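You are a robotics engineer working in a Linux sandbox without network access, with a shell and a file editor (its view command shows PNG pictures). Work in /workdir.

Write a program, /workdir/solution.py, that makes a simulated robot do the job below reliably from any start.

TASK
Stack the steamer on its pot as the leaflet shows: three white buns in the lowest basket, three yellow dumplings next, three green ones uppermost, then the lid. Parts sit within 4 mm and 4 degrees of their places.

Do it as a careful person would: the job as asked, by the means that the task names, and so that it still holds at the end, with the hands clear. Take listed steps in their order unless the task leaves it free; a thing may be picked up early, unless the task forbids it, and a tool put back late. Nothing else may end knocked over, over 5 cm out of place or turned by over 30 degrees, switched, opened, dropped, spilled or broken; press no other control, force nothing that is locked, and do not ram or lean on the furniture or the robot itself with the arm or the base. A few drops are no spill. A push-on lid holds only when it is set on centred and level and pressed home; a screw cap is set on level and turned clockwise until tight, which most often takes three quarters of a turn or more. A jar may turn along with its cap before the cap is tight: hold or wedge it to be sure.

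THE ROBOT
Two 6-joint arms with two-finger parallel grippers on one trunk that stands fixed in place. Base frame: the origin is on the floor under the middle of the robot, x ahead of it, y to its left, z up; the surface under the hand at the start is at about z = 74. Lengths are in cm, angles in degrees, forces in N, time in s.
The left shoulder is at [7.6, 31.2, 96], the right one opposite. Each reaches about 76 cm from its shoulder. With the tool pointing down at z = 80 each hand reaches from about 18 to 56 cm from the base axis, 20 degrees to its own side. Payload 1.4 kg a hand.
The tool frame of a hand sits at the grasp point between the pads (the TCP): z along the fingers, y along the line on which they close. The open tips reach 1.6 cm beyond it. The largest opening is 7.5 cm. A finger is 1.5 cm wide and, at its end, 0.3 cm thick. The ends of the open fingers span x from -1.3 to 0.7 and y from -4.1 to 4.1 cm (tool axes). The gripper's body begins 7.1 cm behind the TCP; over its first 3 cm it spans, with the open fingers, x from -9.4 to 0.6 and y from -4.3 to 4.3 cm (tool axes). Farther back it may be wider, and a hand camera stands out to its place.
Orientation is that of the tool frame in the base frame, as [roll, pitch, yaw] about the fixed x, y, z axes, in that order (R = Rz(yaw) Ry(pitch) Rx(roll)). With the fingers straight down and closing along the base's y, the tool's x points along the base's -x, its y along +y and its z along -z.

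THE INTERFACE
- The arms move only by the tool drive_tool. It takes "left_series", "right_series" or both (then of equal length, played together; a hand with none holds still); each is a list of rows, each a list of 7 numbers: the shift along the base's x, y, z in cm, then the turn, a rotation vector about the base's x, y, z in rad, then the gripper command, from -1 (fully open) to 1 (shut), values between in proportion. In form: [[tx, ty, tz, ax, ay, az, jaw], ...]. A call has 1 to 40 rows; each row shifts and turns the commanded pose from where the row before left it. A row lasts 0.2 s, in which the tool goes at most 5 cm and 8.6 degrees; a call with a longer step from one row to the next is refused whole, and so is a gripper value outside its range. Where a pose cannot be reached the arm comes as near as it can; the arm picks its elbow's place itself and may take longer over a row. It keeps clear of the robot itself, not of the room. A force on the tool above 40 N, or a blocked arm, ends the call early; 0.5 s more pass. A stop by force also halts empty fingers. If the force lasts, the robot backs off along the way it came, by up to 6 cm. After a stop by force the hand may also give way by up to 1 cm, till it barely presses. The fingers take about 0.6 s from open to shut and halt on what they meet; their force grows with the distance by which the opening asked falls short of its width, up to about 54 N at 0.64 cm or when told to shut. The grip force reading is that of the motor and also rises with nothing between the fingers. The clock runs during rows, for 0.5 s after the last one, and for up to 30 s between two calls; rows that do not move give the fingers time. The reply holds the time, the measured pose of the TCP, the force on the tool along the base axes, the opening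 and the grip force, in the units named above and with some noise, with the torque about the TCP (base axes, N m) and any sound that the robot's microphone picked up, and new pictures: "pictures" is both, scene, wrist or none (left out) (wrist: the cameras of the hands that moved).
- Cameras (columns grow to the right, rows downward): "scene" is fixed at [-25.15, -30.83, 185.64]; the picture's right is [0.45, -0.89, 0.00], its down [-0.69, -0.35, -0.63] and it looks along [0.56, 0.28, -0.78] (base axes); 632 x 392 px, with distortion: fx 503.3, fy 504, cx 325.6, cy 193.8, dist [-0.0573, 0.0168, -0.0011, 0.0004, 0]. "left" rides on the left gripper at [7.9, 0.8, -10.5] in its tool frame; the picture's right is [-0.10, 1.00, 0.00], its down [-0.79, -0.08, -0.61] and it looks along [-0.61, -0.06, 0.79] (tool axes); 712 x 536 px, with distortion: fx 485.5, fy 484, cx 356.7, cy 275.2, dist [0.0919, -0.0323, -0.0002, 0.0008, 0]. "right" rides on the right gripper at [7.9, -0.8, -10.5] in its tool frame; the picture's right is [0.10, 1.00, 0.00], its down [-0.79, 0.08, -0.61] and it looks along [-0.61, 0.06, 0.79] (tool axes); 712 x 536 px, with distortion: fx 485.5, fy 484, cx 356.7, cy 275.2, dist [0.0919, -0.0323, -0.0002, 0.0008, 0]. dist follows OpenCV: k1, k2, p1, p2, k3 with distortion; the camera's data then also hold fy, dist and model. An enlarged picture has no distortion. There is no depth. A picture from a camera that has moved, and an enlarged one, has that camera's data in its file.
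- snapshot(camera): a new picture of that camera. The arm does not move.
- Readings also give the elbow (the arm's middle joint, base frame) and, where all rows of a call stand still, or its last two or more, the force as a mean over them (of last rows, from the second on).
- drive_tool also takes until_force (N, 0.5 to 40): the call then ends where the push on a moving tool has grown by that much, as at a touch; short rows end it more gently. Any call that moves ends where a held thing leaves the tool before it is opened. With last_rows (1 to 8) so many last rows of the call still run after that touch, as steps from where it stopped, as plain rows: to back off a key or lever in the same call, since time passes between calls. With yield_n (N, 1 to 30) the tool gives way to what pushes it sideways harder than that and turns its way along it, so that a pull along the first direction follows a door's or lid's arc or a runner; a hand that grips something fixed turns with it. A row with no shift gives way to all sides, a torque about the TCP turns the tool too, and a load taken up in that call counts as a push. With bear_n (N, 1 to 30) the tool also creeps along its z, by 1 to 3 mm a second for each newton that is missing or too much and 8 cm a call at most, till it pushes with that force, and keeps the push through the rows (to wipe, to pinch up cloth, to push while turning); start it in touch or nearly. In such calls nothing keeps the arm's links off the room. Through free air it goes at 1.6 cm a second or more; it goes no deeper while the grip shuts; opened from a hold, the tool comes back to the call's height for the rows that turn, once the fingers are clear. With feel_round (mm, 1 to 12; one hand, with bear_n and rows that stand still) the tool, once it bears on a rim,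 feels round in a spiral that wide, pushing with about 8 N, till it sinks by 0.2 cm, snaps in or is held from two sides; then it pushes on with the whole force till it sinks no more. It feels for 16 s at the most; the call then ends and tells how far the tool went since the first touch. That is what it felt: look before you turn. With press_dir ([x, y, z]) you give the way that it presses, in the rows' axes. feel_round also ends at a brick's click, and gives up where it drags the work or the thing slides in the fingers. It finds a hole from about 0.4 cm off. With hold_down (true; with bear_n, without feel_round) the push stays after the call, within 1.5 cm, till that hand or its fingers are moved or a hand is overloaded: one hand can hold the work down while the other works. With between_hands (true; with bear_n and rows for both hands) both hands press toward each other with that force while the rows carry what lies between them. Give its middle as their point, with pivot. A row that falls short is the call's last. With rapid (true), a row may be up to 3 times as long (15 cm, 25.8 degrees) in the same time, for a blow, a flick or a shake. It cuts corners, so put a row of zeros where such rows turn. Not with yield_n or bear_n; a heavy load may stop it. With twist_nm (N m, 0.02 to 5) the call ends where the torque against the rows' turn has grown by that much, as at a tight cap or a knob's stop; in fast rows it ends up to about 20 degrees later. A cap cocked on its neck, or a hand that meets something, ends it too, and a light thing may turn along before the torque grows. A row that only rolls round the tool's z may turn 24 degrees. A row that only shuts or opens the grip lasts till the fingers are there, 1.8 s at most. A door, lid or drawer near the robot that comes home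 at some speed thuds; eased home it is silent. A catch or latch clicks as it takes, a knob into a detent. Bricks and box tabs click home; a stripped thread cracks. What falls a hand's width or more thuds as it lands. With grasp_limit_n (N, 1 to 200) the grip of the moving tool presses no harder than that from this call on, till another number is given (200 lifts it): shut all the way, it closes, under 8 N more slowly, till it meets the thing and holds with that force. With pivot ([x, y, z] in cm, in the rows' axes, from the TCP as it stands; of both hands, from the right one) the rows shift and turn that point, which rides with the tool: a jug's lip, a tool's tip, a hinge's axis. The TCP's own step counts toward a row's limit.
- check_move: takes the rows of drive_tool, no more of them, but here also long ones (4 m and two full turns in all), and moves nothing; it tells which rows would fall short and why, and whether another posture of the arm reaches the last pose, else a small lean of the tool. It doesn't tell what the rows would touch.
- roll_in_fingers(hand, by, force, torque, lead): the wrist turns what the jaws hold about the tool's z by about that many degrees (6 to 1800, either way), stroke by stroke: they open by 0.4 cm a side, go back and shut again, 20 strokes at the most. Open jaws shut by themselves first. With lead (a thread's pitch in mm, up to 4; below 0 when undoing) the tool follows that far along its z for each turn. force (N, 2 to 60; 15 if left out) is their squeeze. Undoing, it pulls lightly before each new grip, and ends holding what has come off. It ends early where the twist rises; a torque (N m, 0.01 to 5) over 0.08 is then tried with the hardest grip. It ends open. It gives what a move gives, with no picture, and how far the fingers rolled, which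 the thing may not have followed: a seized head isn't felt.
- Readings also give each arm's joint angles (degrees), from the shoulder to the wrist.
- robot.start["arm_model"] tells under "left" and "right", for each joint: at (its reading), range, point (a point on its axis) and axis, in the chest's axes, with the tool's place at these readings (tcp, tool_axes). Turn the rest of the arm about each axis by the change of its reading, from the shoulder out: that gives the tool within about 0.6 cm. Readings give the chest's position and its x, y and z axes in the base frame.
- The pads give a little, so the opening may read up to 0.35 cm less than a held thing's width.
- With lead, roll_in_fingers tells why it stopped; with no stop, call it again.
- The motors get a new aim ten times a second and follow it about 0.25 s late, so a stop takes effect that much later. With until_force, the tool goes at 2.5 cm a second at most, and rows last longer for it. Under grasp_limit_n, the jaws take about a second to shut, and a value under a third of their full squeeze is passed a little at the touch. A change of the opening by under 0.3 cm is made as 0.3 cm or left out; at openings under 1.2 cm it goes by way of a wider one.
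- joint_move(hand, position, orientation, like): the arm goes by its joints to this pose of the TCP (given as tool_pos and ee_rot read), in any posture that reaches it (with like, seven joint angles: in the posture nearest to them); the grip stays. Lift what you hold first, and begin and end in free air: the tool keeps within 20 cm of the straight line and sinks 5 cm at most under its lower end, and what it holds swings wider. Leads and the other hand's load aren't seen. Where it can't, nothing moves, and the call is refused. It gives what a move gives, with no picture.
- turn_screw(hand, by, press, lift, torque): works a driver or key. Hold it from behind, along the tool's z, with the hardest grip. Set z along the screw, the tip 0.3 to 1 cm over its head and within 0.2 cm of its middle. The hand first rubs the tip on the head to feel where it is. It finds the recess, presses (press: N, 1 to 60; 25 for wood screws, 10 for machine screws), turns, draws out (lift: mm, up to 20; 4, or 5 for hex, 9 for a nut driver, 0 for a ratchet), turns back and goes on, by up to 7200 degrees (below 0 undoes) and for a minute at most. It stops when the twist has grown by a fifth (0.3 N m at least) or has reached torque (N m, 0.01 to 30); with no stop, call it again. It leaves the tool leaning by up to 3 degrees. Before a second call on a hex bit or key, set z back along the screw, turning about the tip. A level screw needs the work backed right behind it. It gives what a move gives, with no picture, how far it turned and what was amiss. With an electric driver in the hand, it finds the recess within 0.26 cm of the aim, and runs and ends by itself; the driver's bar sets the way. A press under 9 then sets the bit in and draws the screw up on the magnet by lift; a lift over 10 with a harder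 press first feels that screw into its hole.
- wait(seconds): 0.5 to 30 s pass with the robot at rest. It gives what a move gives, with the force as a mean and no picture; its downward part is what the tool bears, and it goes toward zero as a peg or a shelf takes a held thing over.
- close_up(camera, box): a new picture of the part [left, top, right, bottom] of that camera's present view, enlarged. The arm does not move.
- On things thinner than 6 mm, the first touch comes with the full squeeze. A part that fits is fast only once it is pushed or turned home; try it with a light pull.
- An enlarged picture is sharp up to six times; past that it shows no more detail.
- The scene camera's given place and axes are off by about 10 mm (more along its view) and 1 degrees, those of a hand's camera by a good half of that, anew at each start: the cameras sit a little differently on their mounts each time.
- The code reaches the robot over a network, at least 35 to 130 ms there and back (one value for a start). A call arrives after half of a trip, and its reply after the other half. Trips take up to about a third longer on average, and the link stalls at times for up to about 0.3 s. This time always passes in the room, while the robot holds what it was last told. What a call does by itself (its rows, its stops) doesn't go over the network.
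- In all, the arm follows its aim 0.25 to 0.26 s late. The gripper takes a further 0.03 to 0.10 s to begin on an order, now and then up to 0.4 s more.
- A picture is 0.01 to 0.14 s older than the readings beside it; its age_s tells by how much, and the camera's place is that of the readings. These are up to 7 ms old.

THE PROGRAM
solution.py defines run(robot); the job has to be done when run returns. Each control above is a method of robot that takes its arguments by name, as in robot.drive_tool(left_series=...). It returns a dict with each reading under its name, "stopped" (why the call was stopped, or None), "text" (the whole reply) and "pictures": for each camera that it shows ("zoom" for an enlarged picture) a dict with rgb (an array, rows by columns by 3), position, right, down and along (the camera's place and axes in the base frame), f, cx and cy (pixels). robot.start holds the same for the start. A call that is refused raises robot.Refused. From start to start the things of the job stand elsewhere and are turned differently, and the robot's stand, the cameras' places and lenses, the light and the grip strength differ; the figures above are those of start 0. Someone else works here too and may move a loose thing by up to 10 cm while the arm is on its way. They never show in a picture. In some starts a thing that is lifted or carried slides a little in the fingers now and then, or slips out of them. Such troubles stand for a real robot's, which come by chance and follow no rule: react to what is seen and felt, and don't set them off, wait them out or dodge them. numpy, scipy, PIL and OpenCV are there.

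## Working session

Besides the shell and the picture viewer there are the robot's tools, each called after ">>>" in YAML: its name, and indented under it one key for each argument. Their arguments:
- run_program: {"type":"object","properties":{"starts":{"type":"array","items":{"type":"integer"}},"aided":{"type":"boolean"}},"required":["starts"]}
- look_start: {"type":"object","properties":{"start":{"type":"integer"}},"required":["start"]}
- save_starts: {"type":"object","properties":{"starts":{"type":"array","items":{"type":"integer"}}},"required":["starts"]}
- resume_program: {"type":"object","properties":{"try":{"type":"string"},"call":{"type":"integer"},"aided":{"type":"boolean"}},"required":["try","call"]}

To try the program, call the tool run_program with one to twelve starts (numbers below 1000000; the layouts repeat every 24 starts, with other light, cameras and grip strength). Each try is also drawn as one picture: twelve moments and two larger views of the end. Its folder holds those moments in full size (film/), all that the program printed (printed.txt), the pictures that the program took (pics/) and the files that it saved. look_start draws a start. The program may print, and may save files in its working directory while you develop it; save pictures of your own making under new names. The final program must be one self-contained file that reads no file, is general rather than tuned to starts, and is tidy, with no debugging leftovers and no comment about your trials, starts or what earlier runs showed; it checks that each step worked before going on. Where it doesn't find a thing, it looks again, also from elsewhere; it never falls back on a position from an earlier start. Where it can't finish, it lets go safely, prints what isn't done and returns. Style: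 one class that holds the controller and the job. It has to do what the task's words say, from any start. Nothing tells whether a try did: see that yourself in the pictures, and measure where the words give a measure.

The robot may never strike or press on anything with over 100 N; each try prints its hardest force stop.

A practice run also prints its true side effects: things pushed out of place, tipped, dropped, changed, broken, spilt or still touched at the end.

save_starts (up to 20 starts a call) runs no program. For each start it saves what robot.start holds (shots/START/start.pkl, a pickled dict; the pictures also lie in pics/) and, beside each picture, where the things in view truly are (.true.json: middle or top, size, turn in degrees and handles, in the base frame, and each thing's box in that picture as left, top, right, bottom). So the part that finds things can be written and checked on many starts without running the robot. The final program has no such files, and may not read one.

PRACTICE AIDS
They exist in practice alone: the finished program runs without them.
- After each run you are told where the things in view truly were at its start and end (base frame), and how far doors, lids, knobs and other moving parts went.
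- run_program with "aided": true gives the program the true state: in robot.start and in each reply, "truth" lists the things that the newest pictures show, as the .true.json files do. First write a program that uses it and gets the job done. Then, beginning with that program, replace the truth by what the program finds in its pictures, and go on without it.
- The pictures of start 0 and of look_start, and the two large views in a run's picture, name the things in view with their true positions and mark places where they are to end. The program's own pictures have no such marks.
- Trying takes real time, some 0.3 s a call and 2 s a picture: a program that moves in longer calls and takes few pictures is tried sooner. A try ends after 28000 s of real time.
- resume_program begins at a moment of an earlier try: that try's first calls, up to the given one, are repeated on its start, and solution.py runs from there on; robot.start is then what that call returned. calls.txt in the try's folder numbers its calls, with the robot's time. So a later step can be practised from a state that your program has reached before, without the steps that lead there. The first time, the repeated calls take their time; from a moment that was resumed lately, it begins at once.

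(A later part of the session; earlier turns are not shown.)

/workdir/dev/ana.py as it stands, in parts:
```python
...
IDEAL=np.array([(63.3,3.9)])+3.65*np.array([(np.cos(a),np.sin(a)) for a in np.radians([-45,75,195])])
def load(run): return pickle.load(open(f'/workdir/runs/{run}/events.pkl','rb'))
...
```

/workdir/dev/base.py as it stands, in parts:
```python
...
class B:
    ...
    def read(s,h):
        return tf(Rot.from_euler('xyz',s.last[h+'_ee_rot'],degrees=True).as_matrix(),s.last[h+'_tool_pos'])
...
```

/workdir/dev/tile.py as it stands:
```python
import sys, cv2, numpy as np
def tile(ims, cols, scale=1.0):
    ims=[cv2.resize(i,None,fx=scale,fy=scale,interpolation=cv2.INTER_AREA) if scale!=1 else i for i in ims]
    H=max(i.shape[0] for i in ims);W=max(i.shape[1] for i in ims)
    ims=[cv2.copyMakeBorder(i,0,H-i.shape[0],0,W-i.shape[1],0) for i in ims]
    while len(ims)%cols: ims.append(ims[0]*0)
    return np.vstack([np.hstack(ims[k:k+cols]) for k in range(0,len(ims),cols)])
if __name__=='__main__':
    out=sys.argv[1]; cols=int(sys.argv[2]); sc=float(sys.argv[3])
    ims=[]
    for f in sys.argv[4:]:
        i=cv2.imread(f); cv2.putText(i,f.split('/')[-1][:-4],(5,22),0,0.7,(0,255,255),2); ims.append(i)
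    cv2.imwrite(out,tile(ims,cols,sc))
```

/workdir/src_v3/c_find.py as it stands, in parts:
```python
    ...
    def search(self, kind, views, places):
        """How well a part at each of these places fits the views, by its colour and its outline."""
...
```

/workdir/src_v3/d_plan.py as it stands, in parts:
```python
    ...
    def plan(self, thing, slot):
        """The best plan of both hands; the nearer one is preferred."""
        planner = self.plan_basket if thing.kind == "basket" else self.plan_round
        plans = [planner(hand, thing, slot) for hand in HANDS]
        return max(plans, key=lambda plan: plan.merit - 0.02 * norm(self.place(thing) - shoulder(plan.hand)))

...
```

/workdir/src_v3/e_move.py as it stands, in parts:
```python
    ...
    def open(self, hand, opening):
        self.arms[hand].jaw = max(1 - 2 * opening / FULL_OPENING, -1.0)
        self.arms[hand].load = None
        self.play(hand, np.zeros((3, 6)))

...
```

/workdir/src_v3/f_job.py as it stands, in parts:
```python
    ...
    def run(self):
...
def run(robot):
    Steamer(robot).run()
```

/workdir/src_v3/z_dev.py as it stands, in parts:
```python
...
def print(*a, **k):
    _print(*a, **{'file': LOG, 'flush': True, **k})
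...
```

```bash
cd /workdir; cat dev/g3.py; cat dev/gr4.py; cat dev/ana.py; cat dev/brief.py; ls runs | tail -30
```

```text
def EXPERIMENT(S):
    R = S.robot; out = []
    group = int(R.start['left_tool_pos'][0] * 100 + R.start['right_tool_pos'][1] * 100) % 4
    S.lay_out(); S.survey()
    S.has_lost_load = lambda hand: False
    for i, thing in enumerate(sorted(S.of_kind('shumai'), key=lambda t: -S.place(t)[1])):
        strategy = 'abcd'[(group + i) % 4]
        limit, opening = dict(a=(4, 6.0), b=(1, 4.15), c=(3, 6.0), d=(2, 4.15))[strategy]
        best = None
        for hand in HANDS:
            grips = body_grip('shumai', np.arange(0, 360, 6.0), 36, -10)
            m = S.rate(hand, S.pose(thing) @ grips, 6, LIFT, thing)
            if best is None or m.max() > best[0]: best = m.max(), hand, grips[m.argmax()]
        _, hand, grip = best
        def true():
            c = [t for t in R.last['truth'] if 'shumai' in t['name']]
            return min(c, key=lambda t: norm(np.array(t['centre'][:2]) - S.place(thing)[:2]))
        shift = np.zeros(3)
        goal = lambda h: S.over(hand, frame(shift) @ S.pose(thing) @ grip, h)
        def note(tag):
            t = true(); r = R.last
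            c.append((tag, r[hand + '_gripper_width'], r[hand + '_grip_force'], S.tool(hand)[2, 3] - t['centre'][2], t['tilt'], r['clock'], R.n))
        S.open(hand, 6); S.travel(hand, S.reach(hand, goal(LIFT))); S.look(hand); S.settle(hand, goal(LIFT), ROUGH, tries=3)
        S.slide(hand, goal(0.9)); S.look(hand); first = np.array(true()['centre'])
        for k in range(14):
            c = []; out.append((strategy, i, c))
            try:
                shift = (np.array(true()['centre']) - first) * (1, 1, 0)
                if norm(shift) > 1.5 or true()['tilt'] > 20: break
                S.settle(hand, goal(0), (0.25, 0.25, 0.25, 4, 4, 4), tries=3)
                if opening < 6: S.open(hand, opening)
                S.arms[hand].jaw = 1.0
                S.play(hand, np.zeros((1, 6)), grasp_limit_n=limit); note('close')
                S.play(hand, np.zeros((1, 6))); note('close')
                down = S.posture[hand].joints
                S.slide(hand, S.over(hand, S.tool(hand), LIFT)); note('up')
                S.drive(hand, [down], 0.8); note('down')
                S.open(hand, 6)
            except Setback as s:
                note('setback'); S.open(hand, 6)
            if min(x[1] for x in c if x[0] == 'close') < 2.75: break
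        S.open(hand, 6); S.arms[hand].retreat = LIFT; S.withdraw(hand)
        pickle.dump(out, open('grips.pkl', 'wb'))
import pickle,sys,glob,numpy as np
R={}
for d in sorted(glob.glob(f'/workdir/runs/{sys.argv[1]}_*')):
    out=pickle.load(open(d+'/grips.pkl','rb'))
    for s,i in sorted({o[:2] for o in out}):
        l=''
        for c in [c for k,j,c in out if (k,j)==(s,i) and c]:
            cl=[x for x in c if x[0]=='close']; up=[x for x in c if x[0]=='up']
            if not cl: l+=' ?'; continue
            l+=' %d:%d'%(round(cl[-1][1]*100),round(cl[-1][2]))
            if up:
                sl=up[0][3]-cl[-1][3]
                if abs(up[0][1]-cl[-1][1])>.1: l+='>%d'%round(up[0][1]*100)
                if abs(sl)>.35: l+='[S%.1f]'%sl
            else: l+='[OUT]'
        R.setdefault(s,[]).append(d.split('start')[1].ljust(2)+' sh%d'%(1,2,0)[i]+l)
for s in sorted(R):
    for l in R[s]: print(s,l)
import sys,pickle,glob,numpy as np
from numpy.linalg import norm
np.set_printoptions(precision=2,suppress=True,linewidth=200)
IDEAL=np.array([(63.3,3.9)])+3.65*np.array([(np.cos(a),np.sin(a)) for a in np.radians([-45,75,195])])
def load(run): return pickle.load(open(f'/workdir/runs/{run}/events.pkl','rb'))
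def final(run):
    start,EV=load(run); out=[]
    last={}
    for e in EV:
        if e[0]=='truth':
            for k in ('bun','shumai','green','basket','lid'):
                ts=[t for t in e[3] if t[0]==k and norm(np.array(t[1:3])-(63.3,3.9))<7]
                for t in ts:
                    if k in('basket','lid'): last[k,round((t[3]-82.1)/5)]=t
                    elif abs(t[3]-{'bun':82.1,'shumai':87,'green':92}[k])<.6: last[k,norm(IDEAL-t[1:3],axis=1).argmin()]=t
    s=''
    for L,k in enumerate(('bun','shumai','green')):
        b=last.get(('basket',L))
        if not b: continue
        o=np.array(b[1:3])-(63.3,3.9); s+=' B%.2f'%norm(o)
        for i in range(3):
            t=last.get((k,i))
            if t:
                d=np.array(t[1:3])-IDEAL[i]; s+=' %s(%+.2f,%+.2f)%s%s'%(k[0],*d,'!' if max(norm(d),norm(d-o))>.35 else ' ','T%d'%t[5] if t[5]>3 else '')
            else: s+=' -'
    print(run[9:].ljust(3),s)
if __name__=='__main__':
    for d in sorted(glob.glob(f'/workdir/runs/{sys.argv[1]}_*')): final(d.split('/')[-1])
import sys,re
run=sys.argv[1]; lo=int(sys.argv[2]) if len(sys.argv)>2 else 0; hi=int(sys.argv[3]) if len(sys.argv)>3 else 10**9
mode=sys.argv[4] if len(sys.argv)>4 else 'b'
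n=0
for l in open(f'/workdir/runs/{run}/dev.log'):
    m=re.match(r'\s+(look|settleH?) (\d+)',l)
    if m: n=int(m.group(2))
    if not lo<=n<=hi: continue
    l=re.sub(r' +',' ',l.rstrip()).replace('[ ','[').replace(' ]',']')
    if mode=='b':
        if re.match(r' (look|route|viewpoint|setting)|discover',l): continue
        if l.startswith(' settle') and 'True' in l: continue
        print(n,l[:170])
    elif mode=='m':
        if re.match(r' (route|viewpoint)|discover',l): continue
        if l.startswith(' look'):
            p=l.split(' | '); l=' | '.join([p[0]]+[x for x in p[1:] if '*' in x and not x.startswith('sl') or 'MISS' in x])
        print(l[:220])
    else: print(l[:330])
024_start0
024_start11
024_start17
024_start8
025_start0
025_start1
025_start10
025_start12
025_start2
025_start3
025_start4
025_start5
025_start6
025_start7
025_start8
025_start9
026_start0
027_start0
028_start0
028_start1
028_start10
028_start15
028_start16
028_start19
028_start2
028_start3
028_start5
028_start6
028_start7
028_start8
```

```bash
cd /workdir/dev; python ana.py 020; python brief.py 020_start13 0 110 m | cut -c1-200 | head -90
```

```text
0    B0.22 b(-0.18,+0.08)  b(+0.06,-0.03)  b(-0.17,+0.24)  B0.00 s(+1.82,+0.58)!T91 - - B0.14 - - -
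10   B0.14 b(+0.12,-0.12)  b(+0.06,-0.03)  b(+0.03,-0.06)  B0.14 s(+0.02,-0.02)  s(-0.24,-0.03)! s(+0.03,-0.06)  B0.14 g(+0.02,+0.18)  g(-0.04,+0.17)  g(-0.07,-0.16) 
11   B0.10 b(+0.22,+0.08)  b(+0.16,-0.03)  b(-0.07,+0.04)  B0.14 s(-0.58,-0.62)! s(-0.04,+0.07)  s(-0.17,-0.06)  B0.10 g(+0.22,+0.08)  g(+0.36,+0.17)! g(-0.07,-0.06) 
12   B0.10 b(-0.38,-0.12)! b(-0.04,+0.07)  b(+0.03,+0.24)  B0.10 s(-0.38,-0.12)! s(-0.04,-0.03)  s(+0.03,+0.14)  B0.10 g(+0.12,+0.08)  g(+0.06,+0.07)  g(-0.17,+0.04) 
13   B0.81 - - - B0.22 - - -
15   B0.00 b(+0.02,+0.08)  b(+0.06,-0.03)  b(+0.13,-0.16)  B0.20 s(+0.22,+0.08)  s(+0.06,-0.03)  s(+0.13,+0.14)  B0.32 g(+0.32,+0.08)  g(+0.36,+0.07)! g(+0.33,+0.04) 
16   B0.22 b(+0.22,-0.32)! b(+0.06,-0.13)  b(-0.07,+0.04)  B0.00 s(+0.02,-0.02)  s(-0.14,+0.27)  s(-0.07,+0.24)  B0.10 g(-0.18,-0.32)! g(+0.06,-0.03)  g(-0.07,+0.14) 
17   B0.10 b(+0.02,-0.22)  b(+0.06,-0.13)  b(+0.13,+0.04)  B0.10 s(+0.02,+0.08)  s(-0.34,+0.07)! s(-0.17,+0.04)  B0.10 g(-0.08,+0.08)  g(-0.04,-0.13)  g(-0.07,-0.06) 
18   B0.10 b(-0.08,-0.02)  b(-0.14,-0.13)  b(-0.17,+0.04)  B0.10 s(-0.18,-0.22)  s(-0.14,-0.13)  s(-0.07,-0.06)  B0.14 g(+0.02,-0.02)  g(-0.24,+0.07)  g(-0.07,-0.16) 
19   B0.20 b(-0.18,+0.18)  b(+0.06,-0.23)  b(-0.27,+0.04)  B0.14 s(-0.08,-0.02)  s(-0.04,+0.07)  s(-0.17,+0.04)  B0.10 g(+0.12,+0.18)  g(+0.06,-0.13)  g(+0.03,+0.14) 
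6    B0.10 b(-0.08,-0.02)  b(+0.16,-0.13)  b(-0.07,+0.24)! B0.14 s(+0.12,+0.08)  s(-0.04,-0.03)  s(-0.07,-0.06)  B0.22 g(+0.32,+0.08)  g(+0.06,+0.07)  g(+0.13,-0.16) 
8    B0.10 b(+0.32,-0.02)  b(+0.46,-0.03)! b(-0.07,-0.06)  B0.14 s(+0.02,-0.12)  s(-0.54,-0.33)! s(-0.17,+0.24)  B0.14 g(+0.02,-0.02)  g(-0.14,+0.07)  g(-0.07,-0.16) 
handles 45.3
plan basket [74.1 40. 74.] left 1.96 4.0 tilt 48.0 incline 0.0 lean 0.0 heads -24.0 -27.0
 look 47 l t97 2
 settle 48 True 1 [-0.05 -0.62 -0.19 0.44 1.39 -0.41] -> [0.03 -0.06 -0.03 0.14 0.99 -0.15]
 look 51 l t103 2
 settleH 52 True 1 [0.28 0.02 0. -0.39 0.11 0.1] -> [0.14 0.07 0. -0.48 0.5 0.13]
 settle 53 True 1 [-0.19 0.03 -1.23 -0.6 1.6 0.13] -> [-0.13 0.01 -0.02 -0.56 1.22 0.11]
closed basket 0.61 [-0.21 -0.01 0.12 -0.63 1.3 0.17]
 setting merit 1.70 [0. 0. 0. 0. 0. -48.33] held [3.99 7.45 3.01 -28.07 -128.48 11.26]
 look 60 l t121 0 |
 look 62 r t122 6 | ba* 0.92/1 e[-0.03 -0.01 0.05] tl5/5
 setting merit 1.70 [0. 0. 0. 0. 0. -43.8] held [3.35 7.67 3.17 -26.93 -129.96 14.2]
 settle 63 True 1 [-0.69 -0.12 -0.81 -1.87 2.29 4.45] -> [-0.13 -0.14 -0.4 0.25 0.95 1.49]
 look 66 r t128 6 | ba* 0.94/1 e[-0.04 -0.06 0.01] tl2/2
 setting merit 1.70 [0. 0. 0. 0. 0. -43.83] held [3.28 7.67 3.14 -26.97 -130.21 14.17]
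 settleH 70 True 4 [0.42 -0.31 0. 0.22 0.08 -0.09] -> [-0.03 0.04 0. 0.25 0.49 0.12]
 look 73 r t139 6 | ba* 0.82/16 e[-0.16 -0.24 0.09] tl1/1
seated? [-0.08 -0.26 0.19 0.14 -1.44 -43.94] -0.2
 look 76 r t143 6 | ba* 0.90/5 e[-0.06 -0.16 0.15] tl1/1
 setting merit 1.70 [0. 0. 0. 0. 0. -43.77] held [3.23 7.55 3.05 -26.99 -130.12 14.1]
 settleH 78 True 2 [0.27 -0.02 0. -0.05 -0.8 0.08] -> [-0.06 -0.06 0. 0.03 -0.1 -0.28]
 look 81 r t151 6 | ba* 0.72/30 e[-0.32 -0.77 0.39] tl3/0 | ba* 0.88/2 e[-0.32 -0.77 0.39] tl3/0
seated? [-0.14 -0.78 0.39 -1.38 -2.35 -43.4] 0.3
 look 84 r t155 6 | ba* 0.74/2 e[-0.53 -0.93 0.55] tl1/1
 setting merit 1.61 [0. 0. 0. 0. 0. -43.77] held [2.98 6.68 2.81 -27.85 -131.76 12.71]
 settleH 87 True 3 [0.61 0.23 0. -0.28 -0.23 0.32] -> [-0.02 0.01 0. 0.32 0.51 0.19]
 look 90 r t164 7 | ba* 0.68/13 e[-0.61 -1. 0.51] tl4/1
seated? [0.38 -0.39 1.22 1.74 -3.41 -44.] -0.2
 look 93 r t167 7 | ba* 0.57/11 e[-0.75 -1.18 0.61] tl3/1
 setting merit 1.70 [0. 0. 0. 0. 0. -43.77] held [2.91 6.53 2.62 -25.76 -133.08 17.65]
 settleH 99 False 6 [0.07 0.23 0. -3.25 1.04 0.33] -> [-0.19 -0.03 0. -0.3 -0.4 -0.31]
 look 102 r t181 7 | ba* 0.48/4 e[-0.03 -0.09 0.05] tl2/2 | ba* 0.96/4 e[-0.03 -0.09 0.05] tl2/2
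seated? [1.51 0.82 1.05 -2.03 0.55 -43.46] 0.3
 look 108 l t193 4 | ba 0.85/26 MISS e[0.6 0.23 -0.4] tl0/10 | ba 0.85/24 MISS e[0.6 0.23 -0.4] tl0/10
```

```bash
cd /workdir/dev; python tile.py /tmp/t.png 2 0.8 ../runs/020_start13/v073.jpg ../runs/020_start13/v081.jpg ../runs/020_start13/v090.jpg ../runs/020_start13/v102.jpg; ls ../runs/020_start13 | head -30; ls ../runs/020_start13/pics | head -8
```

```text
calls.txt
dev.log
events.pkl
film
film.png
moves.pkl
pics
printed.txt
solution.py
v047.jpg
v051.jpg
v060.jpg
v062.jpg
v066.jpg
v073.jpg
v076.jpg
v081.jpg
v084.jpg
v090.jpg
v093.jpg
v102.jpg
v108.jpg
v112.jpg
v116.jpg
v120.jpg
v124.jpg
v128.jpg
v132.jpg
v136.jpg
v140.jpg
000_left.json
000_left.png
000_right.json
000_right.png
000_scene.json
000_scene.png
006_left.json
006_left.png
```

View /tmp/t.png

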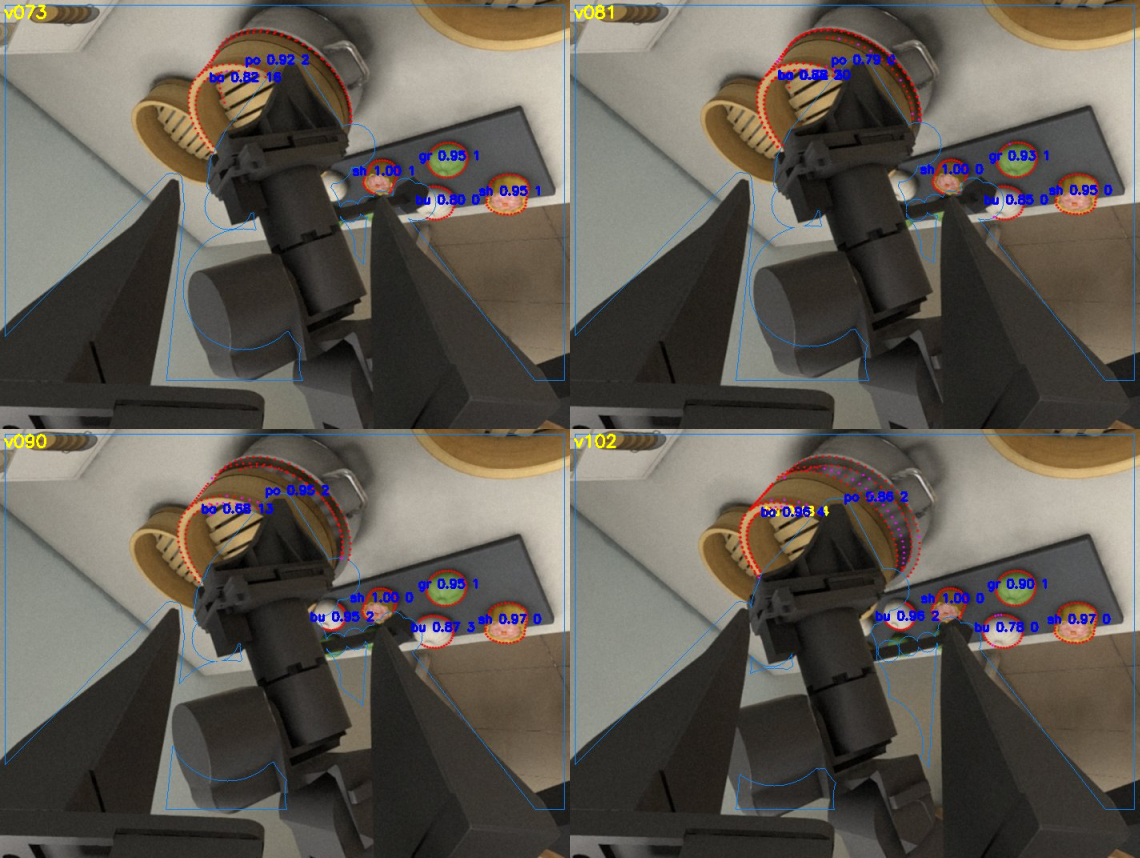

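```bash
cd /workdir/dev; cat slips.py; cat replay.py | head -50; python - <<'E'
import pickle
s,EV=pickle.load(open('../runs/020_start8/events.pkl','rb'))
from collections import Counter
print(Counter((e[0],e[2] if e[0] in('op','truth') else '') for e in EV))
k=[i for i,e in enumerate(EV) if e[0]=='op' and e[2]=='hand_over'][2]
for e in EV[k-12:k+8]:
    print(str(e)[:260])
E
```

```text
from ana import *
exec(open('../src/a_head.py').read())
for d in sorted(glob.glob(f'/workdir/runs/{sys.argv[1]}_*')):
    run=d.split('/')[-1]; start,EV=load(run)
    calls={int(l.split()[0]):l.split()[3] for l in open(d+'/calls.txt')}
    J={};T={};F={}
    for e in EV:
        if e[0]=='op' and e[2]=='assume': J.setdefault(e[1],{h:e[3][0][h][1]['joints'] for h in HANDS})
        if e[0]=='truth': T[e[1]]=e[3]
        if e[0]=='feel': F[e[1]]=e[3]
    ops=[e for e in EV if e[0]=='op' and e[2] in('take_up','hand_over','lose')]
    for a,b in zip(ops,ops[1:]+[('op',max(J),'end')]):
        if a[2]!='take_up': continue
        kind,place,hand=a[4][a[3][0][1]]; last=None
        for n in range(a[1],b[1]+1):
            if n in J and n in T:
                P=forward(hand,J[n][hand]); c=[t for t in T[n] if t[0]==kind]
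                if not c: continue
                loc=apply(inv(P),[t[1:4] for t in c]); ref=last[0] if last else np.zeros(3)
                i=norm(loc-ref,axis=1).argmin()
                if last and norm(loc[i]-ref)>(7 if kind in LAYERS else 4) and F[n][hand][0]>.3: continue
                w=F[n][hand][0]
                if last:
                    far=norm(P[:3,3]-last[2])
                    if norm(loc[i]-ref)>.35+.025*far or abs(w-last[1])>.2: print(run[9:],kind,'call',n,'+%d'%(n-a[1]),'moved %.1f'%far,'shift',loc[i]-ref,'w %.2f>%.2f'%(last[1],w),'z %.1f tilt %d'%(c[i][3],c[i][5]))
                last=loc[i],w,P[:3,3]
exec(open('/workdir/dev/off.py').read())
import json, re, os, common
def snapshots(run):
    """list of (n, hand, picture loader, posture, loads) rebuilt from a 013-type run"""
    d=f'/workdir/runs/{run}/'
    moves=pickle.load(open(d+'moves.pkl','rb'))
    snaps=[int(l.split()[0]) for l in open(d+'calls.txt') if 'snapshot' in l]
    files=[f for f in sorted(glob.glob(d+'pics/*.png'),key=lambda f:int(os.path.basename(f).split('_')[0])) if '/000_' not in f]
    ev=[(m['n'],0,'move',m) for m in moves]+[(n,1,'snap',f) for n,f in zip(snaps,files)]
    n=40; hand=None
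    for l in open(d+'dev.log'):
        m=re.match(r'\s+(look|settleH?) (\d+)',l)
        if m: n=max(n,int(m.group(2)))
        m=re.match(r'plan \w+ \[.*?\] (\w+) \S+ (\S+)',l)
        if m: hand=m.group(1); ev.append((n,2,'open',(hand,float(m.group(2)))))
        m=re.match(r'closed \w+ (\S+)',l)
        if m: ev.append((n,2,'closed',(hand,float(m.group(1)))))
    q0={h:[m for m in moves if m['hand']==h][0]['q0'] for h in HANDS}
    po={h:Record(joints=q0[h],slack=np.zeros(6),opening=7.5) for h in HANDS}; load={h:None for h in HANDS}
    start={'pictures':{h:json.load(open(d+f'pics/000_{h}.json')) for h in HANDS}}
    for h in HANDS:
        P=forward(h,q0[h]); start[h+'_tool_pos']=P[:3,3]; start[h+'_ee_rot']=Rotation.from_matrix(P[:3,:3]).as_euler('xyz',degrees=True)
        q=q0[h]*((-1,1,1,1,-1,-1) if h=='left' else 1)+(0,0,0,0,90,0); start[h+'_joint angles']=np.insert(q,2,0)
    out=[]
    for n,_,k,x in sorted(ev,key=lambda e:e[:2]):
        if k=='move':
            h=x['hand']; sl=po[h].slack; op=po[h].opening
            for c in np.diff([po[h].joints,*x['path'][:-1],x['q']],axis=0): sl=np.clip(sl-c/BACKLASH,-1,1)
            if load[h] and not x['load']: op+=0.9
            load[h]=x['load']; po[h]=Record(joints=x['q'],slack=sl,opening=op)
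        elif k in('open','closed'): po[x[0]]=Record(joints=po[x[0]].joints,slack=po[x[0]].slack,opening=x[1])
        else: out.append(Record(n=n,hand='left' if 'left' in x else 'right',file=x,posture=dict(po),load=dict(load)))
    return start,out
def view(S,s):
    p=json.load(open(s.file[:-4]+'.json')); p['rgb']=cv2.imread(s.file)[...,::-1].copy()
    S.assume(s.posture); v=S.develop(s.hand,p); v.rgb=p['rgb']; v.n=s.n; return v
def truth0(run):
    s=int(run.split('start')[1])%24; T={}
    for c in ('scene','left','right'):
        for t in common.truth(s,c): T[t['name'],tuple(t['centre'])]=t
    return list(T.values())
Counter({('op', 'assume'): 481, ('feel', ''): 479, ('truth', 'drive_tool'): 372, ('op', 'study'): 108, ('truth', 'wait'): 106, ('truth', 'snapshot'): 106, ('view', ''): 106, ('truth', 'check_move'): 62, ('op', 'loosen'): 23, ('op', 'take_up'): 14, ('op', 'hand_over'): 13, ('op', 'take_stock'): 1, ('op', 'take_pot'): 1, ('op', 'find_board'): 1, ('truth', 'joint_move'): 1, ('op', 'lose'): 1, ('op', 'discover'): 1})
('truth', 150, 'drive_tool', [('pot', 63.3, 3.9, 77.0, -135.0, 0), ('basket', 63.4, 3.9, 82.1, -135.0, 0), ('bun', 66.2, 1.3, 82.1, -114.0, 0), ('bun', 64.6, 7.2, 83.1, 146.0, 1), ('bun', 55.7, 17.8, 76.9, -15.0, 0), ('basket', 79.1, 18.8, 76.9, -124.0, 0), ('
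('feel', 150, 267.2, {'left': (5.13, 0.0, -6.6, 2.3, -1.0), 'right': (3.82, 3.4, -12.4, -9.0, 0.9)})
('op', 150, 'assume', [{'left': ('record', {'joints': array([-16.59300107,  14.6154902 , 100.40155492,  21.39533171,
        14.29623232,  11.30117481]), 'slack': array([-0.07596082, -1.        ,  1.        ,  0.46418636, -0.84561664,
        1.        ]), 'op
('truth', 151, 'drive_tool', [('pot', 63.3, 3.9, 77.0, -135.0, 0), ('basket', 63.4, 3.9, 82.1, -135.0, 0), ('bun', 66.2, 1.3, 82.1, -114.0, 0), ('bun', 64.8, 7.4, 83.1, 146.0, 2), ('bun', 55.7, 17.8, 76.9, -15.0, 0), ('basket', 79.1, 18.8, 76.9, -124.0, 0), ('
('feel', 151, 268.6, {'left': (5.13, 0.0, -6.9, 2.5, -1.7), 'right': (3.82, 3.1, -2.8, -2.3, -1.1)})
('op', 151, 'assume', [{'left': ('record', {'joints': array([-16.62785308,  14.57853628, 100.44912411,  21.34727969,
        14.3137642 ,  11.29460241]), 'slack': array([ 0.19213162, -0.47208692, -1.        ,  1.        , -1.        ,
        1.        ]), 'op
('truth', 152, 'drive_tool', [('pot', 63.3, 3.9, 77.0, -135.0, 0), ('basket', 63.4, 3.9, 82.1, -135.0, 0), ('bun', 66.2, 1.3, 82.1, -114.0, 0), ('bun', 64.8, 7.4, 83.1, 146.0, 2), ('bun', 55.7, 17.8, 76.9, -15.0, 0), ('basket', 79.1, 18.8, 76.9, -124.0, 0), ('
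('feel', 152, 269.8, {'left': (5.13, 0.1, -6.5, 3.2, -1.5), 'right': (3.82, 3.7, 2.1, 1.4, -0.8)})
('op', 152, 'assume', [{'left': ('record', {'joints': array([-16.63504248,  14.57254329, 100.43072286,  21.33490812,
        14.31602498,  11.29449122]), 'slack': array([ 0.24743464, -0.38647283, -0.07993726,  1.        , -1.        ,
        1.        ]), 'op
('truth', 153, 'drive_tool', [('pot', 63.3, 3.9, 77.0, -135.0, 0), ('basket', 63.4, 3.9, 82.1, -135.0, 0), ('bun', 66.2, 1.3, 82.1, -114.0, 0), ('bun', 64.7, 7.4, 82.1, 147.0, 0), ('bun', 55.7, 17.8, 76.9, -15.0, 0), ('basket', 79.1, 18.8, 76.9, -124.0, 0), ('
('feel', 153, 272.2, {'left': (5.13, 0.1, -7.0, 1.8, -0.9), 'right': (3.8, 3.2, -14.5, -8.5, 1.3)})
('op', 153, 'assume', [{'left': ('record', {'joints': array([-16.65993845,  14.60599432, 100.35738093,  21.34341948,
        14.32286698,  11.29247035]), 'slack': array([ 0.43894212, -0.86434466,  1.        ,  0.57443204, -1.        ,
        1.        ]), 'op
('op', 153, 'hand_over', [('thing', 19), np.float64(80.45020592379062), ('slot', 2)], {7: ('basket', array([78.81916706, 18.56813883, 74.00037993]), None), 8: ('basket', array([ 48.72798733, -13.27049187,  74.00791257]), None), 9: ('basket', array([63.25456575
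('truth', 154, 'drive_tool', [('pot', 63.3, 3.9, 77.0, -135.0, 0), ('basket', 63.4, 3.9, 82.1, -135.0, 0), ('bun', 66.2, 1.3, 82.1, -114.0, 0), ('bun', 64.7, 7.4, 82.1, 147.0, 0), ('bun', 55.7, 17.8, 76.9, -15.0, 0), ('basket', 79.1, 18.8, 76.9, -124.0, 0), ('
('feel', 154, 274.0, {'left': (5.13, 0.0, -5.7, 2.7, -0.9), 'right': (5.11, 0.1, -0.1, -0.4, -0.1)})
('op', 154, 'assume', [{'left': ('record', {'joints': array([-16.65894175,  14.63065256, 100.32774688,  21.31044138,
        14.38410041,  11.30372561]), 'slack': array([ 0.4312752 , -1.        ,  1.        ,  1.        , -1.        ,
        0.71861853]), 'op
('truth', 155, 'drive_tool', [('pot', 63.3, 3.9, 77.0, -135.0, 0), ('basket', 63.4, 3.9, 82.1, -135.0, 0), ('bun', 66.2, 1.3, 82.1, -114.0, 0), ('bun', 64.7, 7.4, 82.1, 147.0, 0), ('bun', 55.7, 17.8, 76.9, -15.0, 0), ('basket', 79.1, 18.8, 76.9, -124.0, 0), ('
('feel', 155, 278.2, {'left': (5.13, 0.1, -5.6, 2.4, -0.5), 'right': (5.11, 0.0, 12.6, 7.9, -1.6)})
('op', 155, 'assume', [{'left': ('record', {'joints': array([-16.68917358,  14.68370074, 100.21908949,  21.32139784,
        14.39852072,  11.29951983]), 'slack': array([ 0.66382774, -1.        ,  1.        ,  0.4521773 , -1.        ,
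        0.8237631 ]), 'op
('truth', 156, 'check_move', [('pot', 63.3, 3.9, 77.0, -135.0, 0), ('basket', 63.4, 3.9, 82.1, -135.0, 0), ('bun', 66.2, 1.3, 82.1, -114.0, 0), ('bun', 64.7, 7.4, 82.1, 147.0, 0), ('bun', 55.7, 17.8, 76.9, -15.0, 0), ('basket', 79.1, 18.8, 76.9, -124.0, 0), ('
```

```bash
cd /workdir/dev; cat > split.py <<'E'
from ana import *
H={'bun':1.7,'shumai':1.6,'green':1.6}
def split(run):
    start,EV=load(run); T={e[1]:e[3] for e in EV if e[0]=='truth'}
    ops=[e for e in EV if e[0]=='op' and e[4]]; rows=[]
    def tr(n,kind,p):
        for m in range(n,n-6,-1):
            c=[t for t in T.get(m,[]) if t[0]==kind and norm(np.array(t[1:4])-p-(0,0,1.6))<2]
            if c: return np.array(min(c,key=lambda t:norm(np.array(t[1:3])-p[:2]))[1:4])
        return np.full(3,np.nan)
    def rel(e,i):
        pot=[v[1] for v in e[4].values() if v[0]=='pot'][0]
        return e[4][i][1]-pot+(63.3,3.9,74)
    for k,e in enumerate(ops):
        if e[2]!='hand_over' or e[3][2] is None: continue
        i=e[3][0][1]; kind=e[4][i][0]
        if kind not in H: continue
        look=[o for o in ops[:k] if o[2]=='study'][-1]
        a=rel(look,i); ea=(a-tr(look[1],kind,a))[:2]
        b=rel(e,i); tb=tr(e[1],kind,b); j=norm(IDEAL-b[:2],axis=1).argmin()
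        t2=tr(e[1]+2,kind,b)
        nxt=[o for o in ops[k+1:] if o[2]=='take_up' and o[4][o[3][0][1]][0]!=kind]
        last=[o for o in ops[k+1:] if o[2]=='study' and (not nxt or o[1]<nxt[0][1]) and i in o[4]]
        if not last: continue
        c=rel(last[-1],i); tc=tr(last[-1][1],kind,c)
        rows.append((run[9:],kind,j,look[4][i][2],ea,(b-tb)[:2],b[:2]-IDEAL[j],(t2-tb)[:2],(tc-t2)[:2],tc[:2]-IDEAL[j],(c-tc)[:2],tb[2]-H[kind]-b[2]))
    return rows
if __name__=='__main__':
    R=[r for b in sys.argv[1].split(',') for d in sorted(glob.glob(f'/workdir/runs/{b}_*')) for r in split(d.split('/')[-1])]
    names='look-err handover-err est-ideal release later FINAL review-err'.split()
    for r in R:
        if len(sys.argv)>2 and not norm(r[9])<float(sys.argv[2]): print(r[0].ljust(3),r[1][:2],r[2],r[3][0],' '.join('%s(%+.2f,%+.2f)'%(n[:3],*x) for n,x in zip(names,r[4:11])),'z%.1f'%r[11])
    for kind in H:
        A=np.array([r[4:11] for r in R if r[1]==kind and norm(r[9])<1.2])
        print(kind,len(A),' '.join('%s %.2f/%.2f'%(n,*np.sqrt(np.nanmean(A[:,k]**2,0))) for k,n in enumerate(names)))
    A=np.array([r[4:11] for r in R if norm(r[9])<1.2]); print('mean',np.nanmean(A,0).ravel()); 
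    print('drift look->handover',np.nanstd(A[:,1]-A[:,0],0))
E
python split.py 020 0.28
```

```text
0   bu 2 l loo(+0.16,-0.05) han(+0.00,-0.16) est(-0.17,+0.09) rel(+0.00,+0.00) lat(+0.00,+0.00) FIN(-0.17,+0.24) rev(+0.01,-0.07) z0.4
11  sh 0 l loo(+0.80,+0.48) han(+0.73,+0.51) est(+0.15,-0.11) rel(+0.00,+0.00) lat(+0.00,+0.00) FIN(-0.58,-0.62) rev(+0.13,+0.09) z0.5
11  gr 1 l loo(-0.25,-0.12) han(-0.31,+0.08) est(+0.05,+0.05) rel(+0.00,+0.20) lat(+0.00,+0.00) FIN(+0.36,+0.17) rev(-0.21,-0.07) z0.4
12  bu 0 l loo(+0.21,-0.24) han(+0.14,-0.06) est(+0.06,-0.18) rel(-0.20,+0.00) lat(+0.00,+0.00) FIN(-0.28,-0.12) rev(-0.04,+0.01) z0.3
12  sh 0 l loo(+0.03,-0.11) han(-0.05,-0.04) est(-0.13,-0.16) rel(-0.30,+0.00) lat(+0.00,+0.00) FIN(-0.38,-0.12) rev(+0.20,+0.24) z0.2
12  gr 2 l loo(+0.22,-0.17) han(+0.09,-0.02) est(-0.29,-0.07) rel(+0.00,+0.00) lat(+0.00,+0.00) FIN(-0.37,-0.06) rev(-0.13,-0.05) z0.4
15  gr 0 l loo(-0.08,-0.13) han(-0.11,+0.16) est(+0.21,+0.14) rel(+0.00,+0.00) lat(+0.00,+0.10) FIN(+0.32,+0.08) rev(-0.02,-0.09) z0.2
15  gr 1 r loo(+0.13,+0.18) han(-0.04,+0.16) est(+0.42,+0.13) rel(-0.10,+0.10) lat(+0.00,+0.00) FIN(+0.36,+0.07) rev(-0.01,-0.06) z0.3
15  gr 2 l loo(+0.13,-0.14) han(+0.00,-0.03) est(+0.33,+0.11) rel(+0.00,-0.10) lat(+0.00,+0.00) FIN(+0.33,+0.04) rev(-0.01,-0.00) z0.8
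16  bu 0 l loo(+0.09,-0.14) han(-0.15,-0.08) est(-0.03,-0.10) rel(+0.20,-0.30) lat(-0.10,+0.00) FIN(+0.22,-0.32) rev(+0.02,+0.08) z0.3
16  gr 0 l loo(+0.27,-0.09) han(+0.20,+0.14) est(-0.08,-0.08) rel(+0.10,-0.10) lat(+0.00,+0.00) FIN(-0.18,-0.32) rev(+0.04,+0.10) z0.5
17  sh 1 l loo(-0.02,-0.34) han(+0.12,-0.10) est(-0.03,-0.03) rel(-0.20,+0.00) lat(+0.00,+0.00) FIN(-0.34,+0.07) rev(+0.12,-0.05) z0.2
18  sh 0 l loo(+0.04,-0.25) han(+0.12,+0.08) est(-0.16,-0.14) rel(+0.00,+0.00) lat(+0.00,+0.00) FIN(-0.28,-0.22) rev(+0.01,-0.01) z-0.1
6   gr 0 l loo(+0.03,-0.21) han(-0.03,-0.04) est(+0.09,+0.04) rel(+0.20,+0.00) lat(+0.00,+0.00) FIN(+0.32,+0.08) rev(-0.12,+0.02) z0.2
8   bu 0 l loo(+0.03,-0.16) han(-0.02,-0.06) est(+0.10,+0.02) rel(+0.20,-0.10) lat(+0.00,+0.00) FIN(+0.32,-0.02) rev(-0.12,+0.01) z0.2
8   bu 1 r loo(+0.03,+0.09) han(-0.14,+0.05) est(+0.31,+0.03) rel(+0.00,+0.00) lat(+0.00,+0.00) FIN(+0.46,-0.03) rev(-0.06,-0.05) z-0.0
8   sh 1 l loo(+0.64,+0.05) han(+0.52,+0.31) est(+0.08,-0.01) rel(-0.10,+0.00) lat(+0.00,+0.00) FIN(-0.54,-0.33) rev(+0.22,+0.04) z0.4
8   sh 2 l loo(+0.16,-0.03) han(+0.08,-0.08) est(-0.09,+0.17) rel(+0.00,+0.00) lat(+0.00,+0.00) FIN(-0.17,+0.24) rev(+0.00,-0.09) z0.2
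bun 33 look-err 0.21/0.15 handover-err 0.10/0.11 est-ideal 0.13/0.10 release 0.07/0.09 later 0.02/0.00 FINAL 0.16/0.14 review-err 0.05/0.06
shumai 30 look-err 0.25/0.19 handover-err 0.19/0.15 est-ideal 0.09/0.08 release 0.10/0.06 later 0.00/0.00 FINAL 0.21/0.16 review-err 0.11/0.11
green 30 look-err 0.22/0.20 handover-err 0.12/0.11 est-ideal 0.15/0.09 release 0.06/0.10 later 0.02/0.02 FINAL 0.18/0.12 review-err 0.08/0.08
mean [ 0.16 -0.12  0.05  0.01  0.02 -0.   -0.01 -0.01 -0.    0.   -0.04 -0.02 -0.01  0.01]
drift look->handover [0.09 0.14]
```

```bash
cd /workdir/dev; python - <<'E'
import glob,re
for d in sorted(glob.glob('../runs/020_*')):
    L=open(d+'/dev.log').read().split('\n'); out=[]; plan=None; s=None
    for l in L:
        if l.startswith('plan shumai'):
            m=re.search(r'\] (\w)\w+ (\S+) (\S+) tilt (\S+) incline (\S+)',l)
            if not plan or float(m.group(2))>float(plan[1]): plan=m.groups()
        if l.startswith('closed shumai') and plan:
            out.append('\n   %s m%s t%s i%s w%s'%(plan[0],plan[1],plan[3],plan[4],l.split()[2])); plan=None; s=1
        if l.startswith('closed') and 'shumai' not in l: s=None
        if s and 'setting merit' in l:
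            v=re.findall(r'-?\d+\.\d*',l)
            out.append(' set(%s z%s tip%s,%s)'%(v[0],*v[3:6]) if len(v)>6 else ' none')
        if s and ('slipped' in l or 'missed' in l): out.append(' '+l[:30])
    print(d[-7:],''.join(out))
E
cat off.py; cat t8.py | head -40
```

```text
_start0 
   l m1.86 t54.0 i0.0 w3.08 set(1.20 z0.1 tip0.,0.) the shumai slipped out of the 
start10 
   l m1.76 t57.0 i0.0 w2.96 set(1.04 z0.1 tip0.,0.) set(1.18 z0.1 tip0.,0.)
   l m1.47 t51.0 i0.0 w3.29 set(0.84 z0.1 tip0.,0.) set(0.96 z0.1 tip0.,0.)
   l m0.89 t36.0 i-5.0 w3.44 set(0.78 z0.1 tip-0.,-0.) set(0.91 z0.1 tip-0.,-0.)
start11 
   l m1.84 t51.0 i0.0 w2.59 the fingers missed the shumai
   l m1.84 t51.0 i0.0 w2.94 set(0.88 z0.1 tip0.,0.) set(1.02 z0.1 tip0.,0.)
   l m1.44 t54.0 i0.0 w3.11 set(0.85 z0.1 tip0.,0.) set(0.94 z0.1 tip0.,0.)
   l m1.04 t36.0 i-5.0 w2.59 the fingers missed the shumai
   l m1.04 t36.0 i-5.0 w2.73 the fingers missed the shumai
   l m1.03 t36.0 i-5.0 w2.76 set(0.92 z0.1 tip0.,0.) set(0.86 z0.1 tip0.,0.)
start12 
   l m1.76 t51.0 i0.0 w3.14 set(1.11 z0.1 tip0.,0.) set(1.19 z0.1 tip0.,0.)
   l m1.61 t51.0 i0.0 w3.34 set(0.99 z0.1 tip0.,0.) set(1.01 z0.1 tip0.,0.)
   l m1.23 t33.0 i-4.0 w3.3 set(0.69 z0.1 tip0.,0.) set(0.86 z0.1 tip0.,0.)
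start13 
start15 
   l m1.97 t54.0 i0.0 w3.02 set(1.27 z0.1 tip0.,0.) set(1.28 z0.1 tip0.,0.)
   l m1.49 t54.0 i0.0 w3.36 set(0.78 z0.1 tip0.,0.) set(0.98 z0.1 tip0.,0.)
   l m1.09 t36.0 i-5.0 w3.25 set(0.49 z0.1 tip0.,0.) set(0.80 z0.1 tip0.,0.) set(0.63 z0.1 tip0.,0.)
start16 
   l m2.02 t51.0 i0.0 w3.15 set(1.28 z0.1 tip0.,0.) set(1.31 z0.1 tip0.,0.)
   l m1.35 t54.0 i0.0 w2.98 set(0.76 z0.1 tip0.,0.) set(0.75 z0.1 tip0.,0.)
   l m1.01 t36.0 i-5.0 w3.33 the shumai slipped out of the 
   l m1.04 t36.0 i-5.0 w3.05 set(0.51 z0.1 tip0.,0.) set(0.63 z0.1 tip0.,0.)
start17 
   l m1.9 t57.0 i0.0 w3.17 set(1.27 z0.1 tip0.,0.) set(1.28 z0.1 tip0.,0.)
   l m1.45 t54.0 i0.0 w2.95 set(0.75 z0.1 tip0.,0.) set(0.88 z0.1 tip0.,0.)
   l m0.99 t33.0 i-4.0 w2.55 the fingers missed the shumai
   l m0.99 t33.0 i-4.0 w2.62 the fingers missed the shumai
   l m0.97 t33.0 i-4.0 w2.99 set(0.79 z0.1 tip0.,0.) set(0.62 z0.25 tip-5.96,-2.47)
start18 
   l m2.02 t51.0 i0.0 w3.16 set(1.23 z0.1 tip-0.,-0.) set(1.28 z0.1 tip-0.,-0.)
   l m1.47 t54.0 i0.0 w2.96 set(0.74 z0.1 tip0.,0.) set(0.93 z0.1 tip0.,0.)
   l m1.13 t36.0 i-5.0 w3.08 set(0.61 z0.1 tip0.,0.) set(0.74 z0.1 tip0.,0.)
start19 
   l m1.97 t51.0 i0.0 w3.14 set(1.07 z0.1 tip0.,0.) set(1.10 z0.1 tip0.,0.)
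   l m1.45 t48.0 i0.0 w3.02 set(0.78 z0.1 tip-0.,-0.) set(0.90 z0.1 tip-0.,-0.)
   l m0.99 t36.0 i-5.0 w3.3 set(0.44 z0.1 tip0.,0.) set(0.64 z0.1 tip0.,0.)
_start6 
   l m1.91 t54.0 i0.0 w3.12 set(1.21 z0.1 tip-0.,-0.) set(1.28 z0.1 tip-0.,-0.)
   l m1.44 t51.0 i0.0 w2.76 set(0.84 z0.1 tip0.,0.) set(0.87 z0.1 tip0.,0.)
   l m0.93 t36.0 i-5.0 w3.3 set(0.38 z0.1 tip0.,0.) set(0.56 z0.1 tip0.,0.)
_start8 
   l m2.02 t51.0 i0.0 w3.11 set(1.21 z0.1 tip0.,0.) set(1.29 z0.1 tip0.,0.)
   l m1.33 t51.0 i0.0 w2.66 the fingers missed the shumai
   l m1.33 t51.0 i0.0 w2.7 the fingers missed the shumai
   l m1.33 t51.0 i0.0 w2.86 set(0.61 z0.1 tip0.,0.) set(0.84 z0.1 tip0.,0.)
   l m0.8 t36.0 i-9.0 w3.33 the shumai slipped out of the 
   l m0.81 t36.0 i-9.0 w3.24 set(0.49 z0.1 tip0.,0.) set(0.55 z0.25 tip-0.67,6.38)
import sys, pickle, time, glob
src=''.join(open(f).read() for f in sorted(glob.glob('/workdir/src/[a-y]_*.py')))
exec(src)
from tile import tile
np.set_printoptions(precision=2,suppress=True,linewidth=190)
KIND={'steamer pot':'pot','steamer basket':'basket','steamer lid':'lid','pork bun':'bun','shumai dumpling':'shumai','cabbage dumpling':'green'}
def loadrun(run):
    d=pickle.load(open(f'/workdir/runs/{run}/log.pkl','rb'))
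    S=Steamer(Record(start=d['start'])); V=[]
    for l in d['log']:
        if l['cam']=='zoom': continue
        po={}
        for h in HANDS:
            q=S.read_joints(l['state'],h); po[h]=Record(joints=q,slack=np.clip((q-l['cmd'][h])/[.15,.5,.5,.5,.4,.4],-1,1),opening=l['state'][h+'_gripper_width'])
        S.posture=po; v=S.develop(l['cam'],l['pic']); v.rgb=l['pic']['rgb']; V.append(v)
    T={}
    for t in d['start']['truth']+sum([l['truth'] for l in d['log'] if l.get('truth')],[]):
        if t['name'] in KIND: T[t['name'],tuple(t['centre'])]=t
    return S,V,list(T.values())
def overlay(v):
    im=v.rgb[...,::-1].copy()
    cs,_=cv2.findContours(v.clear,cv2.RETR_LIST,cv2.CHAIN_APPROX_SIMPLE); cv2.drawContours(im,cs,-1,(255,128,0),1)
    for th,sup,odd,n,px,f in getattr(v,'log',[]):
        for u,k in zip(px,f): cv2.circle(im,tuple((u*16).astype(int).tolist()),14,(0,0,255) if k else (255,0,255),-1,cv2.LINE_AA,4)
        cv2.putText(im,'%s %.2f %.0f'%(th.kind[:2],sup,odd),tuple((px.mean(0)-(35,0)).astype(int).tolist()),0,.5,(255,0,0) if sup>.55 and odd<40 else (0,255,255),2)
    return im
def align(A,B):
    a,b=A.mean(0),B.mean(0); H=(A-a)[:,:2].T@(B-b)[:,:2]; th=np.degrees(np.arctan2(H[0,1]-H[1,0],H[0,0]+H[1,1]))
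    return frame([b[0],b[1],0],[0,0,th])@frame([-a[0],-a[1],0])
exec(open('off.py').read())
import common
for h in ():
    for p in (PARKED[h],)+SURVEY[h]: print(h,p,*inverse(h,tool_pose(*p)))
def world(s):
    S=Steamer(Record(start=common.load(s))); T={}
    for c in ('scene','left','right'):
        for t in common.truth(s,c): T[t['name'],tuple(t['centre'])]=t
    for t in T.values():
        if t['name'] in KIND:
            k=KIND[t['name']]; th=S.add(k,[*t['centre'][:2],BOARD_TOP if k in LAYERS else TABLE]); th.slats=t["yaw"]
        pass
    S.find_board()
    if not S.of_kind('pot'): S.add('pot',[63.3,3.9,74])
    S.pot=S.base.thing=S.of_kind("pot")[0]; S.handles=45.; S.leaflet=frame(S.place(S.pot),45*UP)@frame((0,-LEAFLET_BEHIND,0))
    return S
for s in map(int,sys.argv[1:]):
    S=world(s); print('start',s,len(S.things))
    for slots in S.lay_out():
        for slot in slots:
            taken=[o.thing for o in S.slots if o.thing]; free=sorted([t for t in S.of_kind(slot.kind) if t not in taken],key=lambda t:-S.place(t)[1])
            if not free: slot.thing=S.add(slot.kind,S.slot_pose(slot)[:3,3]); continue
            thing=free[0]; t0=time.time(); plan=S.plan(thing,slot); h=plan.hand
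            ps=np.array([S.pose(thing)@plan.grip,plan.end]); q,room=S.solve(h,ps)
            print('  %-6s'%thing.kind,S.place(thing)[:2].round(),h[0],'merit %.2f open %.1f'%(plan.merit,plan.opening),'tilt',np.degrees(np.arccos(-plan.end[2,2])).round(),'incl',np.degrees(np.arcsin(plan.end[2,1])).round(),'lean',norm(step(np.eye(4),plan.tipping)[3:]).round(),'heads',bearing(ps[:,:3,2]).round(),'room',room,'gap',S.clearance(h,q[:1],plan.opening,thing),S.clearance(h,q[1:],HOLDS[thing.kind].loose,thing),'%.1fs'%(time.time()-t0))
            if thing.kind in LAYERS: print('      drop',S.rate_slot(h,slot,plan.end[None],thing))
            S.reset(thing,S.slot_pose(slot),STANDING); slot.thing=thing; thing.slats=0
```

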